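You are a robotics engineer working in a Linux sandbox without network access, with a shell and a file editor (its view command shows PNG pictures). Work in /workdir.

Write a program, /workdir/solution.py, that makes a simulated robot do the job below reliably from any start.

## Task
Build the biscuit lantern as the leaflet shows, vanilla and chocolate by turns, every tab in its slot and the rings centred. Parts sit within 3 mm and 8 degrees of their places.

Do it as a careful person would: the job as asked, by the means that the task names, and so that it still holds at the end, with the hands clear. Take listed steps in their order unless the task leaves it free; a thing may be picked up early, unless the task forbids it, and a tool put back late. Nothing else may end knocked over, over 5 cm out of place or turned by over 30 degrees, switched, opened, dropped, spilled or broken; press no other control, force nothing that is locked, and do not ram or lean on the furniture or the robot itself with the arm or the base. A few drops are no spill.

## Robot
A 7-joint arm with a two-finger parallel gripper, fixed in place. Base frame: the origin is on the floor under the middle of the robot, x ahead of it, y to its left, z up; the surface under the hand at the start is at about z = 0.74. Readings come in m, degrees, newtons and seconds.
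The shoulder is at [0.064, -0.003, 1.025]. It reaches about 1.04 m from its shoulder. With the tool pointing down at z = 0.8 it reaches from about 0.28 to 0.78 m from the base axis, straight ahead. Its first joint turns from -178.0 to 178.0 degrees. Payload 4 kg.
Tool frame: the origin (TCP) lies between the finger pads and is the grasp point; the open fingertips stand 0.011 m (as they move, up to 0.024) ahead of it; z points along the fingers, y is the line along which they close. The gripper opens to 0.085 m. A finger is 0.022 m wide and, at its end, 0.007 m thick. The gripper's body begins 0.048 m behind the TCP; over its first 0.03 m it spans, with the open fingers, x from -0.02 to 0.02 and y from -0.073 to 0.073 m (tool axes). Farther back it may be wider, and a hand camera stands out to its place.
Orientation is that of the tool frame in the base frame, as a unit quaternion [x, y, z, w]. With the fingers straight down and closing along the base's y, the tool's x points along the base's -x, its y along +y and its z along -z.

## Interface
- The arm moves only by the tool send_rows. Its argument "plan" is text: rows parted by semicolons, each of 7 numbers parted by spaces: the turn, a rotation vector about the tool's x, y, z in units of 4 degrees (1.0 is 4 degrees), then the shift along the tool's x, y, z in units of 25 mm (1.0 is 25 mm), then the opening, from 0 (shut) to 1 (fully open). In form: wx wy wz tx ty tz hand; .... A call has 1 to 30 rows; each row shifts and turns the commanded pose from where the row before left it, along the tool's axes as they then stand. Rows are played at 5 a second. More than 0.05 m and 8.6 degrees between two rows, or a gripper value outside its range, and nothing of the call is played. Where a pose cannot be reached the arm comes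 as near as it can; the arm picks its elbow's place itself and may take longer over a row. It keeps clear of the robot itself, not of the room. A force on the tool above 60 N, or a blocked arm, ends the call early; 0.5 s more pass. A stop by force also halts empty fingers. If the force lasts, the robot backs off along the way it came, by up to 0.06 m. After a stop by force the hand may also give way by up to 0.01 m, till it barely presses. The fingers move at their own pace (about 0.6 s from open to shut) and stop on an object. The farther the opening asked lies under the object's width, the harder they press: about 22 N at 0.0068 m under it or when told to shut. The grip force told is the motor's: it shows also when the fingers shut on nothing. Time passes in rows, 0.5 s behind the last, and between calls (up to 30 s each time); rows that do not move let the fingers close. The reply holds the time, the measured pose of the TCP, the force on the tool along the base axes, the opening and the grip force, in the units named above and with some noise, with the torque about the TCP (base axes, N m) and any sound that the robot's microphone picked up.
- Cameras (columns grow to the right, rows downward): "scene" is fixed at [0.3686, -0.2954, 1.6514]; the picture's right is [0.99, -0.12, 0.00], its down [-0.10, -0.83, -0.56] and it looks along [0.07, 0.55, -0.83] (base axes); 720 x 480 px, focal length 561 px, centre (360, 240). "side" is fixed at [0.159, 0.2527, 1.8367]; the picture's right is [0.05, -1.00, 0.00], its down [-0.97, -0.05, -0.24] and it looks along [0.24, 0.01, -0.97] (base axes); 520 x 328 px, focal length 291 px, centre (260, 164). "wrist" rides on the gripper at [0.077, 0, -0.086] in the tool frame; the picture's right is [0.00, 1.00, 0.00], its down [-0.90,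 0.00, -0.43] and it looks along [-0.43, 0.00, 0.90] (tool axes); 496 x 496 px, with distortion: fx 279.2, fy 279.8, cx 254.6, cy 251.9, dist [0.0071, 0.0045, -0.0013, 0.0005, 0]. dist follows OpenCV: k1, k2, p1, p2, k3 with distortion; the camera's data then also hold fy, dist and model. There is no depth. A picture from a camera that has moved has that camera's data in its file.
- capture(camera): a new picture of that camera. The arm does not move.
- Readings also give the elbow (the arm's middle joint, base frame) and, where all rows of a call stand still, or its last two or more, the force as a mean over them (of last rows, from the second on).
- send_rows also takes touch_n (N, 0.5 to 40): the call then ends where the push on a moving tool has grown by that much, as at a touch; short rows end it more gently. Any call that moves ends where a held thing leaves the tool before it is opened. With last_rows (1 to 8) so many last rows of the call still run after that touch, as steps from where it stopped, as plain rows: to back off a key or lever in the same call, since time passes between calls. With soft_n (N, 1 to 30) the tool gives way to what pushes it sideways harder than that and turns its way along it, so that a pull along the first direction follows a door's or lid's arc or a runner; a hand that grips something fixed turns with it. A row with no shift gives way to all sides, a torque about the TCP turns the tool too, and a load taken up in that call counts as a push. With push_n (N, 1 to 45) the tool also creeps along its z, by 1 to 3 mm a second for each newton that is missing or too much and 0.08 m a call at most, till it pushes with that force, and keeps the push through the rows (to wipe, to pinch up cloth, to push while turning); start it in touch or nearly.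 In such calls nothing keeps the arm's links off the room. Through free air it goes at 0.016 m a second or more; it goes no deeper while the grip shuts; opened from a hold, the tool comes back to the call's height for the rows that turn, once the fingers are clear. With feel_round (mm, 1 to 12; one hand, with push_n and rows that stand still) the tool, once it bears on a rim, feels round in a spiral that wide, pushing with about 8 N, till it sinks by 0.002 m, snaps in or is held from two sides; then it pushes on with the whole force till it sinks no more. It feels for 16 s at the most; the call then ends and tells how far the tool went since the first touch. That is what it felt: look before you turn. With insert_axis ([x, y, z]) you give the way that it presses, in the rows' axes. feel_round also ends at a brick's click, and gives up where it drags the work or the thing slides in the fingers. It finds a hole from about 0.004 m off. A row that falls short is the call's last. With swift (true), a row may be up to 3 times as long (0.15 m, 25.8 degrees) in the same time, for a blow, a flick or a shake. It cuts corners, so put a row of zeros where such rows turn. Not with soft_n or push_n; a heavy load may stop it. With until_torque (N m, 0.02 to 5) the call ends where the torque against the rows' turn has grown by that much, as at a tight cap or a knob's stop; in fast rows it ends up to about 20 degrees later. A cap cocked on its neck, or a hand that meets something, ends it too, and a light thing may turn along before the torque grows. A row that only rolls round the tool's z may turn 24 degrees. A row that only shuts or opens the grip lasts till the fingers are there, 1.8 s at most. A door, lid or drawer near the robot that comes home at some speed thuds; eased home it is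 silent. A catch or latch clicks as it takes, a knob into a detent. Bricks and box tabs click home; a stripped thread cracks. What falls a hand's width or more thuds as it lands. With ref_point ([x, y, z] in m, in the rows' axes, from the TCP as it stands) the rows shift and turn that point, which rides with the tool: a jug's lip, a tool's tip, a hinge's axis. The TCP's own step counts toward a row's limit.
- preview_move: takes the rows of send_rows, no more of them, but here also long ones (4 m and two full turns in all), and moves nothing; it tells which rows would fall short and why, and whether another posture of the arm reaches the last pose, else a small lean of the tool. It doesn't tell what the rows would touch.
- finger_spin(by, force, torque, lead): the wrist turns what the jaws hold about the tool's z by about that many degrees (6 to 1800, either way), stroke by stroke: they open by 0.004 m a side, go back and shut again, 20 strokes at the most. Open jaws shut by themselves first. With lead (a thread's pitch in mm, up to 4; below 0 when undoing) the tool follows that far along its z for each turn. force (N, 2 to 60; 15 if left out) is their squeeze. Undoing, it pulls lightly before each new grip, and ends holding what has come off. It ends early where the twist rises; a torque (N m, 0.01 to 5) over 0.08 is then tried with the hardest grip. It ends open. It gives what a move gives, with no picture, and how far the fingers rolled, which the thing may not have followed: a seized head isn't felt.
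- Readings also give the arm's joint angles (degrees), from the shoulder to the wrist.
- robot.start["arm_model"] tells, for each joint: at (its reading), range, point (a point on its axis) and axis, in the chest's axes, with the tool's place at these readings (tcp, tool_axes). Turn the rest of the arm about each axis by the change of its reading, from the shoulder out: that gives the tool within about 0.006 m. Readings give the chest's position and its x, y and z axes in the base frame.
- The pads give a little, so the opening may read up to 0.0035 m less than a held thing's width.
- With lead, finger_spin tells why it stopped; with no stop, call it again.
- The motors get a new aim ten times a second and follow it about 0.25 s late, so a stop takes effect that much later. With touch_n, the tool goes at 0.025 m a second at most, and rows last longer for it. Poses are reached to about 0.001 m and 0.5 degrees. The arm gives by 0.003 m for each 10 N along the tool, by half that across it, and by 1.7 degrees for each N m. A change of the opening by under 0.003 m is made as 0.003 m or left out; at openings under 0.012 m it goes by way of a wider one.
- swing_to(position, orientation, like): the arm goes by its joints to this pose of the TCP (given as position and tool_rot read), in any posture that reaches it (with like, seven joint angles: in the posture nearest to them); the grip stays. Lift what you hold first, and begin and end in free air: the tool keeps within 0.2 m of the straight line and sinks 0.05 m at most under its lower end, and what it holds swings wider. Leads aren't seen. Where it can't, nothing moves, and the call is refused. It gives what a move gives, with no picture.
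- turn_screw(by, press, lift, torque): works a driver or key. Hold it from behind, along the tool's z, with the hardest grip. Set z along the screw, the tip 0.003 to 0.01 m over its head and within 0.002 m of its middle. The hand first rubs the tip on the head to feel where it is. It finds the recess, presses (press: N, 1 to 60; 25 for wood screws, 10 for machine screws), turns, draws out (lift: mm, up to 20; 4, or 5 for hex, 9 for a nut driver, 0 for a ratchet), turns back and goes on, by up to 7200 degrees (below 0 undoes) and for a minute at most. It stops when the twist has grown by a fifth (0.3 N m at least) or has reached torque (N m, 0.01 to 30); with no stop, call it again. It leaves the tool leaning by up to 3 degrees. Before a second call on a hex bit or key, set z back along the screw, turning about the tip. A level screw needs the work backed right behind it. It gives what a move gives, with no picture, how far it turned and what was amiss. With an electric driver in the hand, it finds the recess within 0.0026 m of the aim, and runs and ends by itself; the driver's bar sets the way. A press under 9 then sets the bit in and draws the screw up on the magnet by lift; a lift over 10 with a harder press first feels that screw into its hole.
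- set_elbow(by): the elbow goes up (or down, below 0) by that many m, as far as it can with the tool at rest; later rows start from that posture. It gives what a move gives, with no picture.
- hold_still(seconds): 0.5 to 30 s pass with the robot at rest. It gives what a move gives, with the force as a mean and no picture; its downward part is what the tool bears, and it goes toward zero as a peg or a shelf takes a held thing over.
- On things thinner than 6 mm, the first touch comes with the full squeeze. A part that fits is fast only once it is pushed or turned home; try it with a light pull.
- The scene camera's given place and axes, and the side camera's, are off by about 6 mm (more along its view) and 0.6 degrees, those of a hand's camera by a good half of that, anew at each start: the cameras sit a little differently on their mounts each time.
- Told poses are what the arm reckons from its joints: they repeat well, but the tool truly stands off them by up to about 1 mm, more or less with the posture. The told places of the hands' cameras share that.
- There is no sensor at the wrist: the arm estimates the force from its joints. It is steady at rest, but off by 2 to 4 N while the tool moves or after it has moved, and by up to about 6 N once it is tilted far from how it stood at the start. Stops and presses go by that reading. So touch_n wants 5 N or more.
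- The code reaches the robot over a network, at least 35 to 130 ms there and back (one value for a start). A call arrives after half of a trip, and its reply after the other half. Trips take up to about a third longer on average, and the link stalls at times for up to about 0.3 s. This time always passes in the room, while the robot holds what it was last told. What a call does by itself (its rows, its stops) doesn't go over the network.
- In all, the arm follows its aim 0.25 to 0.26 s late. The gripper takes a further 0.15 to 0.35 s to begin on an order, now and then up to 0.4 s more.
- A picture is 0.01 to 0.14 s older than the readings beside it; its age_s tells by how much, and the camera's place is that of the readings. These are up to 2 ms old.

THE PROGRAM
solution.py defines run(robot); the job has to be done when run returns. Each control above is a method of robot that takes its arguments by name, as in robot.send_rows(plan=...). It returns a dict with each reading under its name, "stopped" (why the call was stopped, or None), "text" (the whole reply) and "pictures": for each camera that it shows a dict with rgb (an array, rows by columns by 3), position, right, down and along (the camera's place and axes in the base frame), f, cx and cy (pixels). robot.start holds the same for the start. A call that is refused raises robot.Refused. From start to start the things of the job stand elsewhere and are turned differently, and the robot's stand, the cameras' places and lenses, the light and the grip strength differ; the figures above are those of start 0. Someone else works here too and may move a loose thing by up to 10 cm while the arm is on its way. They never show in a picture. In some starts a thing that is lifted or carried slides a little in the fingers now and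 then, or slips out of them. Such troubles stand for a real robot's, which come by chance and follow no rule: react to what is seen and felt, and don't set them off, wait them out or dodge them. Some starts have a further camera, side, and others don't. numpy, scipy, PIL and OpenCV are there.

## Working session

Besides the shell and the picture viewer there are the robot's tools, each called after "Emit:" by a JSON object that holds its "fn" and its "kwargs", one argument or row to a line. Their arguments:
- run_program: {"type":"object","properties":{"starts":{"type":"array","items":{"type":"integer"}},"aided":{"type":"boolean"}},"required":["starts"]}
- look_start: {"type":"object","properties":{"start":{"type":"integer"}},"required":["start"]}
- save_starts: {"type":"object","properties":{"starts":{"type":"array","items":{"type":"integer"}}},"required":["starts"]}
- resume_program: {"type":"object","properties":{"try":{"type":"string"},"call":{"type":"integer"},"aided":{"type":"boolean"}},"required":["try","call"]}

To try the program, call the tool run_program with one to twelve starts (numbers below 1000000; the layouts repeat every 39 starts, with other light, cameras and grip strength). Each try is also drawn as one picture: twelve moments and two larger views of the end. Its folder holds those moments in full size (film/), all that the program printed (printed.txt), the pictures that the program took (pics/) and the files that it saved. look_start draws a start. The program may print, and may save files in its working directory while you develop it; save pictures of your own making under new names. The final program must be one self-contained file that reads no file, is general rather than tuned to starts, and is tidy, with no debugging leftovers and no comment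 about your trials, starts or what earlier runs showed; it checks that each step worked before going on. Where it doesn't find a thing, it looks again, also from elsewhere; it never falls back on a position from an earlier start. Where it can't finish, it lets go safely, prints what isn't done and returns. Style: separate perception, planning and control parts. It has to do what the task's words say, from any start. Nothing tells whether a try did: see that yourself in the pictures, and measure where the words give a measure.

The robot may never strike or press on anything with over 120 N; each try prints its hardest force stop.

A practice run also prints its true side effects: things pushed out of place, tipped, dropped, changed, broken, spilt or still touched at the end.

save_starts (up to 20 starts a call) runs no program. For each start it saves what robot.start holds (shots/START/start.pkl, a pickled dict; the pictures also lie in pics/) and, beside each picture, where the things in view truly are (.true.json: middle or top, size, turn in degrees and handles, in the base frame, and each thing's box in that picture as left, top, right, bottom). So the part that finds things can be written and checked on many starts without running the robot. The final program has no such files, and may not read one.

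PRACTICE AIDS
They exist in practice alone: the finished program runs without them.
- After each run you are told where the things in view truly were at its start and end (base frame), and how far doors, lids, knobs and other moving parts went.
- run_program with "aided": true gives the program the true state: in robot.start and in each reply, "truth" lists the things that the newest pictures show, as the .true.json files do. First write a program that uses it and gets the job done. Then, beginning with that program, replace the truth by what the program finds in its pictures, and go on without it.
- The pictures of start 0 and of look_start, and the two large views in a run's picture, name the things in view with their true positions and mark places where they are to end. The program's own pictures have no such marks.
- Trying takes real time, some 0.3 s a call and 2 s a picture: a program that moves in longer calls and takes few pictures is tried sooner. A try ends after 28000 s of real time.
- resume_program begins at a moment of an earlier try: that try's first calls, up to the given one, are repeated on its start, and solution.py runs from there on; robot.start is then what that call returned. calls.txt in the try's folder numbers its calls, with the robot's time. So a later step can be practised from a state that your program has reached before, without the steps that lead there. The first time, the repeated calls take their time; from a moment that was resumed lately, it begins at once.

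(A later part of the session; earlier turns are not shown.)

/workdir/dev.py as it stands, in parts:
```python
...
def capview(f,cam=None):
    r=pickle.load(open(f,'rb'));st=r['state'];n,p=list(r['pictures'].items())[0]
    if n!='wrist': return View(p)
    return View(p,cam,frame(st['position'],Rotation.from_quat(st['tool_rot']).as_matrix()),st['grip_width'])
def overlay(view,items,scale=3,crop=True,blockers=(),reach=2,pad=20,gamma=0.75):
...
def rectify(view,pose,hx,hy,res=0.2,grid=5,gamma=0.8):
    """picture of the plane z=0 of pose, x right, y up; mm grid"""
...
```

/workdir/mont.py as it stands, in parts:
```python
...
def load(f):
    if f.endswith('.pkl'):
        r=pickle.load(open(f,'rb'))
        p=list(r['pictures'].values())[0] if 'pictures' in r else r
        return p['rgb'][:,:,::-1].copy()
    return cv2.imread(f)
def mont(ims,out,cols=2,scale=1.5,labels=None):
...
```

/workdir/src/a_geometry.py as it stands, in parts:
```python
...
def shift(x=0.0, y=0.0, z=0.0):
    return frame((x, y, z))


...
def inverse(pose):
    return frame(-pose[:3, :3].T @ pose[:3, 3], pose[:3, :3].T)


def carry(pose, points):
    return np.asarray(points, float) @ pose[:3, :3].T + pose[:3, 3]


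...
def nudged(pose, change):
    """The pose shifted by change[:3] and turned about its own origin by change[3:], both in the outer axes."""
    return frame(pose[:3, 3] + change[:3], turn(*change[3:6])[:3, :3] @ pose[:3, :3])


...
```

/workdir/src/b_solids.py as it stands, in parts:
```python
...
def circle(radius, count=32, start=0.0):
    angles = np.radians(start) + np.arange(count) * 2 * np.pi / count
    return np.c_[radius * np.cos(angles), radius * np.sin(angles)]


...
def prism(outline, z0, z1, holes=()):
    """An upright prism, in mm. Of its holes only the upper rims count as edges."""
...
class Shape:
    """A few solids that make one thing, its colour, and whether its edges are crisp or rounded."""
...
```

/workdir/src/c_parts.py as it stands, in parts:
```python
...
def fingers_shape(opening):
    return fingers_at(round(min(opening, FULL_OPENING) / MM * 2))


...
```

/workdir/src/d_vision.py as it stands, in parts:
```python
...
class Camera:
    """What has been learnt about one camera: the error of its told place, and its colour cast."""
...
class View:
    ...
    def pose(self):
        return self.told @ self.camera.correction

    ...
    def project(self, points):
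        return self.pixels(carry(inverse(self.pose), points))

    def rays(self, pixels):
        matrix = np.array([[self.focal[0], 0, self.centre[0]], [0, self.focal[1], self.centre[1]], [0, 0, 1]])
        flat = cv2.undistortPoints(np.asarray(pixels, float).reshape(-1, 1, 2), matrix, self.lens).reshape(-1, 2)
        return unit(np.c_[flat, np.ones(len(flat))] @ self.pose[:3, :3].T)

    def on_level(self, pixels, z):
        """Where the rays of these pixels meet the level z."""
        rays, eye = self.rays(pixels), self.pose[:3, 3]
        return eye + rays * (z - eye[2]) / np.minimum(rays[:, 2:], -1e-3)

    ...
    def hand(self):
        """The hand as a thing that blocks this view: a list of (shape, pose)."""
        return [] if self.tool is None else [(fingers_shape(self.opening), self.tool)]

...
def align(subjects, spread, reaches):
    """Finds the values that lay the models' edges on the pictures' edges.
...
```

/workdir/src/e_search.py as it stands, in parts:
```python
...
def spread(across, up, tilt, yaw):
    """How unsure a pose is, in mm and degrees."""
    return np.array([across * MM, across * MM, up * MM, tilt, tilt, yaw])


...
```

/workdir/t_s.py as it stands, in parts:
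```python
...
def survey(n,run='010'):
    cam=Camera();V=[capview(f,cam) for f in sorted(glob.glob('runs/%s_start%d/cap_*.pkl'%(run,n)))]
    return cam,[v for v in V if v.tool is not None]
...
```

View /workdir/v/a.png

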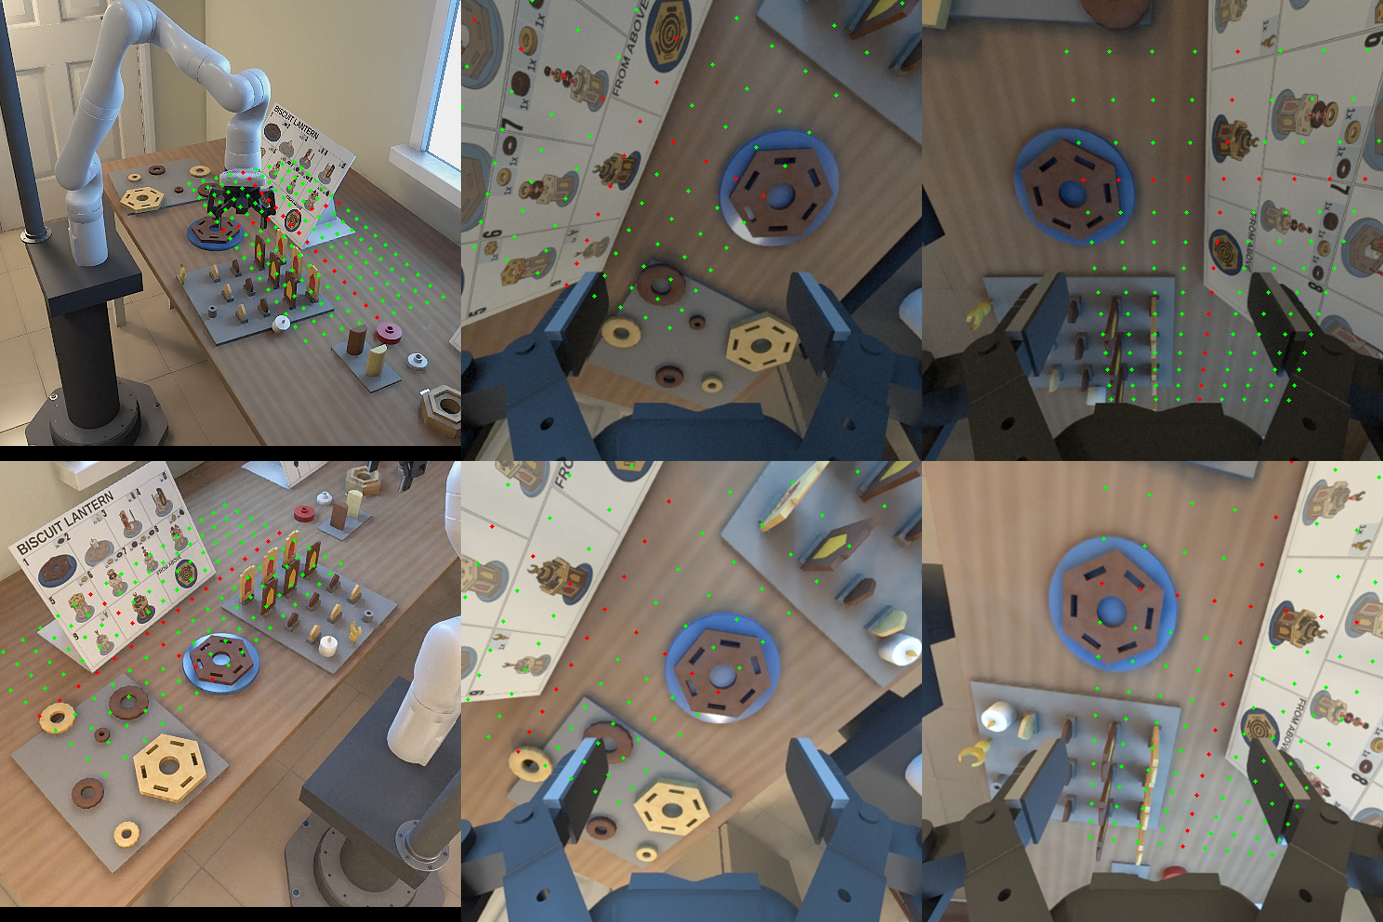

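```bash
cd /workdir; python3 - <<'E'
from t_s import *
for n,pts in ((4,[(85,672-461),(217,582-461),(8,545-461),(170,462-461)]),(28,[(251,182),(297,248),(275,103),(355,155)])):
    corr,T=pickle.load(open('sv%d.pkl'%n,'rb'));R=[p for k,p in T if k=='rack'][0]
    sc=[capview(f) for f in sorted(glob.glob('runs/010_start%d/cap_*.pkl'%n))];sc=[v for v in sc if v.tool is None][0]
    P=np.array(pts)/.93+[120,0];B=carry(inverse(R),sc.on_level(P[:2],.74));print(B,np.linalg.norm(B[1]-B[0]))
    e=carry(inverse(R),sc.pose[:3,3]);r=sc.rays(P[2:])@R[:3,:3]
    for k in (0,1):
        q=e+r[k]*(B[k,0]-e[0])/r[k,0];d=q-B[k];print(q,np.linalg.norm(d),np.degrees(np.arctan2(d[1],d[2])))
E
```

```text
[[-0.466  0.221 -0.001]
 [-0.063  0.197 -0.   ]] 0.4040323481255012
[-0.466  0.35   0.267] 0.29758377685498555 25.738510974491884
[-0.063  0.332  0.265] 0.29777384193545947 26.963279721557814
[[-0.53   0.196 -0.   ]
 [-0.135  0.158 -0.   ]] 0.3966303213207884
[-0.53   0.273  0.27 ] 0.2807923560727425 15.775828183213562
[-0.135  0.315  0.265] 0.3080941787697335 30.62832629694107
```

```bash
cd /workdir; cat > t_l.py <<'E'
from t_s import *
ims=[]
for n,i in ((28,1),(4,1),(34,8)):
    cam,V=survey(n);corr,T=pickle.load(open('sv%d.pkl'%n,'rb'));cam.correction=corr;R=[p for k,p in T if k=='rack'][0]
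    im=rectify(V[i],R@shift(0,0,.01),150,200,0.65,0)
    for x in range(-150,151,10):
        for y in range(-200,201,10):
            cv2.circle(im,(int((x+150)/.65),int((200-y)/.65)),1 if x%50 and y%50 else 2,(0,255,0) if x%50 or y%50 else (0,0,255),-1) if (x%50==0 or y%50==0) else 0
    ims.append(im)
for n,i in ((28,1),(4,1),(34,8)):
    cam,V=survey(n);corr,T=pickle.load(open('sv%d.pkl'%n,'rb'));cam.correction=corr;R=[p for k,p in T if k=='rack'][0]
    v=V[i];o=overlay(v,[(HOLDER.shape,R@HOLDER_PLACE)]+[(SOCKET.shape,R@p) for k,p in RACK_PLACES[9:]],3,pad=10)
    ims.append(cv2.resize(o,None,fx=min(460/o.shape[1],600/o.shape[0]),fy=min(460/o.shape[1],600/o.shape[0])))
mont(ims,'v/a.png',3,1)
E
python3 t_l.py
```

```text
(no output)
```

View /workdir/v/a.png

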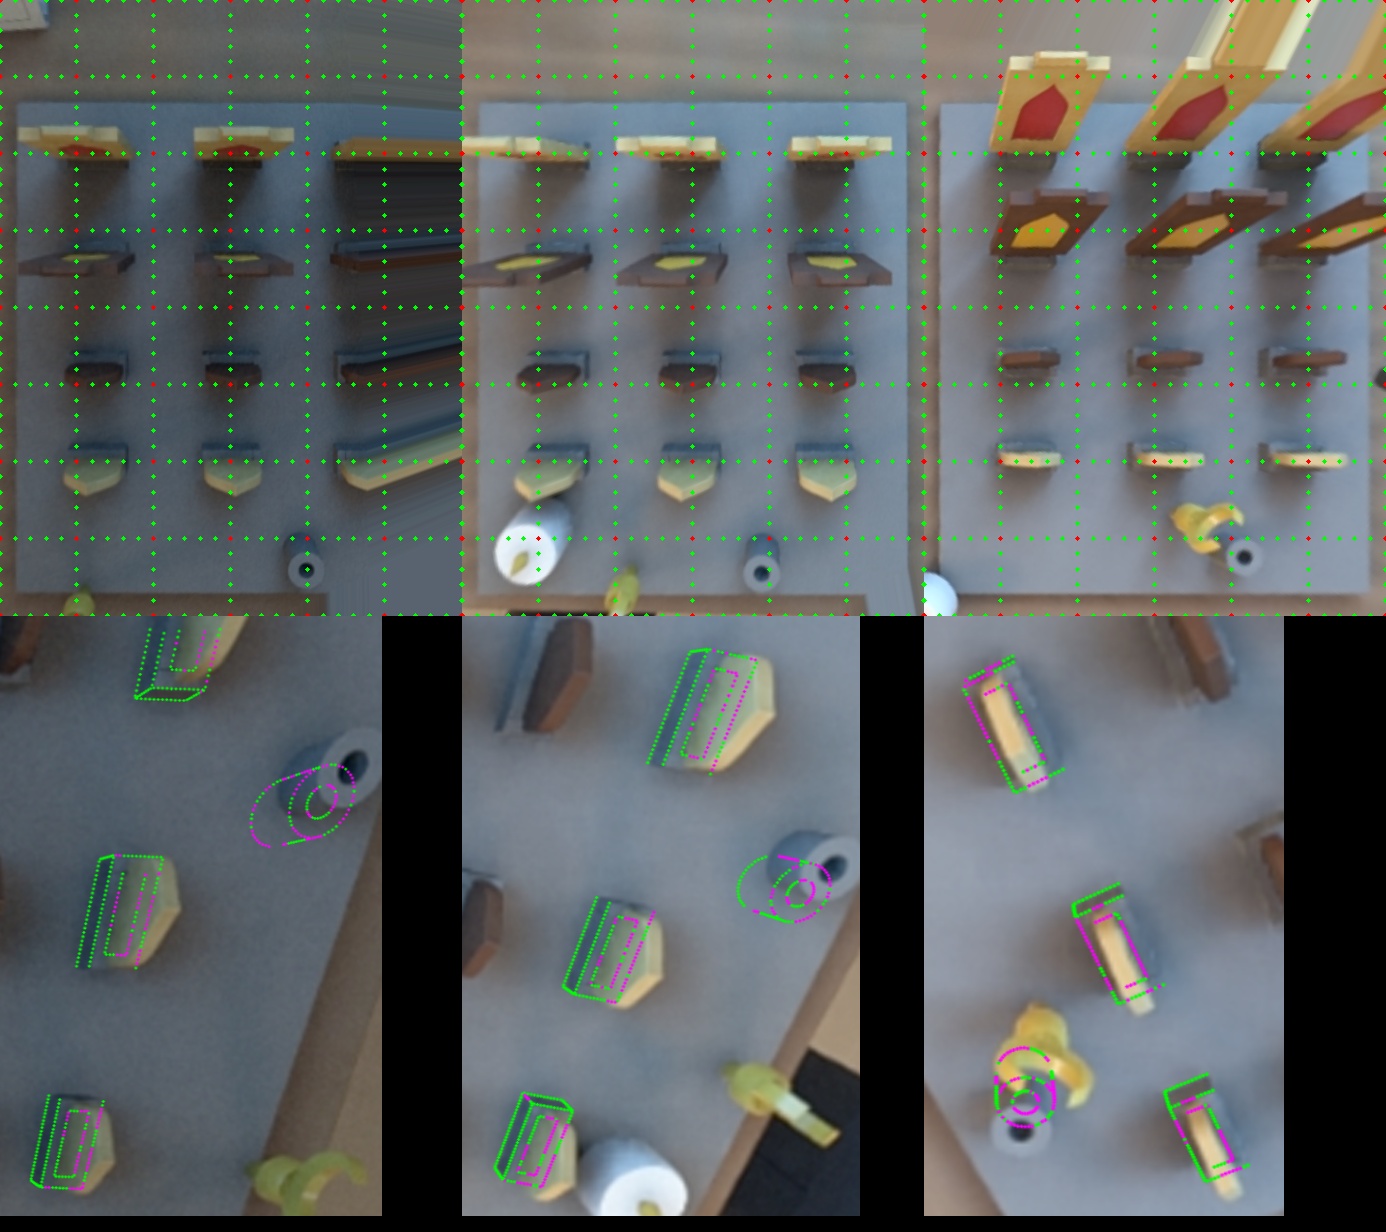

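```bash
cd /workdir; python3 - <<'E'
from t_s import *
D=[]
for n in (28,4,11,26,29):
    cam,V=survey(n);corr,T=pickle.load(open('sv%d.pkl'%n,'rb'));cam.correction=corr;R=[p for k,p in T if k=='rack'][0];D.append((V,R))
for r,h in ((10.5,4.8),(11,4.8),(11,5.2),(11.5,4.8),(10,4.5)):
    sh=Shape([prism(circle(r,16),-22,0,[circle(h,16)])]);P=shift(.047,-.156,.032)
    f=align(lambda x:[(v,sh,R@nudged(P,x),v.hand()) for V,R in D for v in V],spread(4,4,.01,.01),(7,5,3,2,2));print(r,h,nudged(P,f.values)[:3,3]*1e3,f.support)
c=pickle.load(open('cal0.pkl','rb'));cam=Camera();cam.correction=c[0]
ims=[]
for i in (13,17,19):
    v=capview('runs/008_start0/cap_%03d.pkl'%i,cam);im=cv2.resize((255*(v.rgb[:,:,::-1]/255)**.6).astype(np.uint8),None,fx=2,fy=2)
    for so in fingers_shape(v.opening).solids:
        for face in so.faces:
            p=v.project(carry(v.tool,face[0]))*2
            cv2.polylines(im,[p.clip(-3000,3000).astype(np.int32)],True,(0,255,0),1,cv2.LINE_AA)
    ims.append(im[400:]);print(v.opening)
mont(ims,'v/a.png',2,.7)
E
```

```text
10.5 4.8 [  44.885 -156.499   32.344] 0.8085312718092645
11 4.8 [  44.833 -156.563   32.525] 0.8765173086938738
11 5.2 [  44.856 -156.544   32.516] 0.8421063215533312
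11.5 4.8 [  44.825 -156.625   32.74 ] 0.8486180319658595
10 4.5 [  44.974 -156.062   31.894] 0.6692642127157509
0.0853
0.0256
0.006
```

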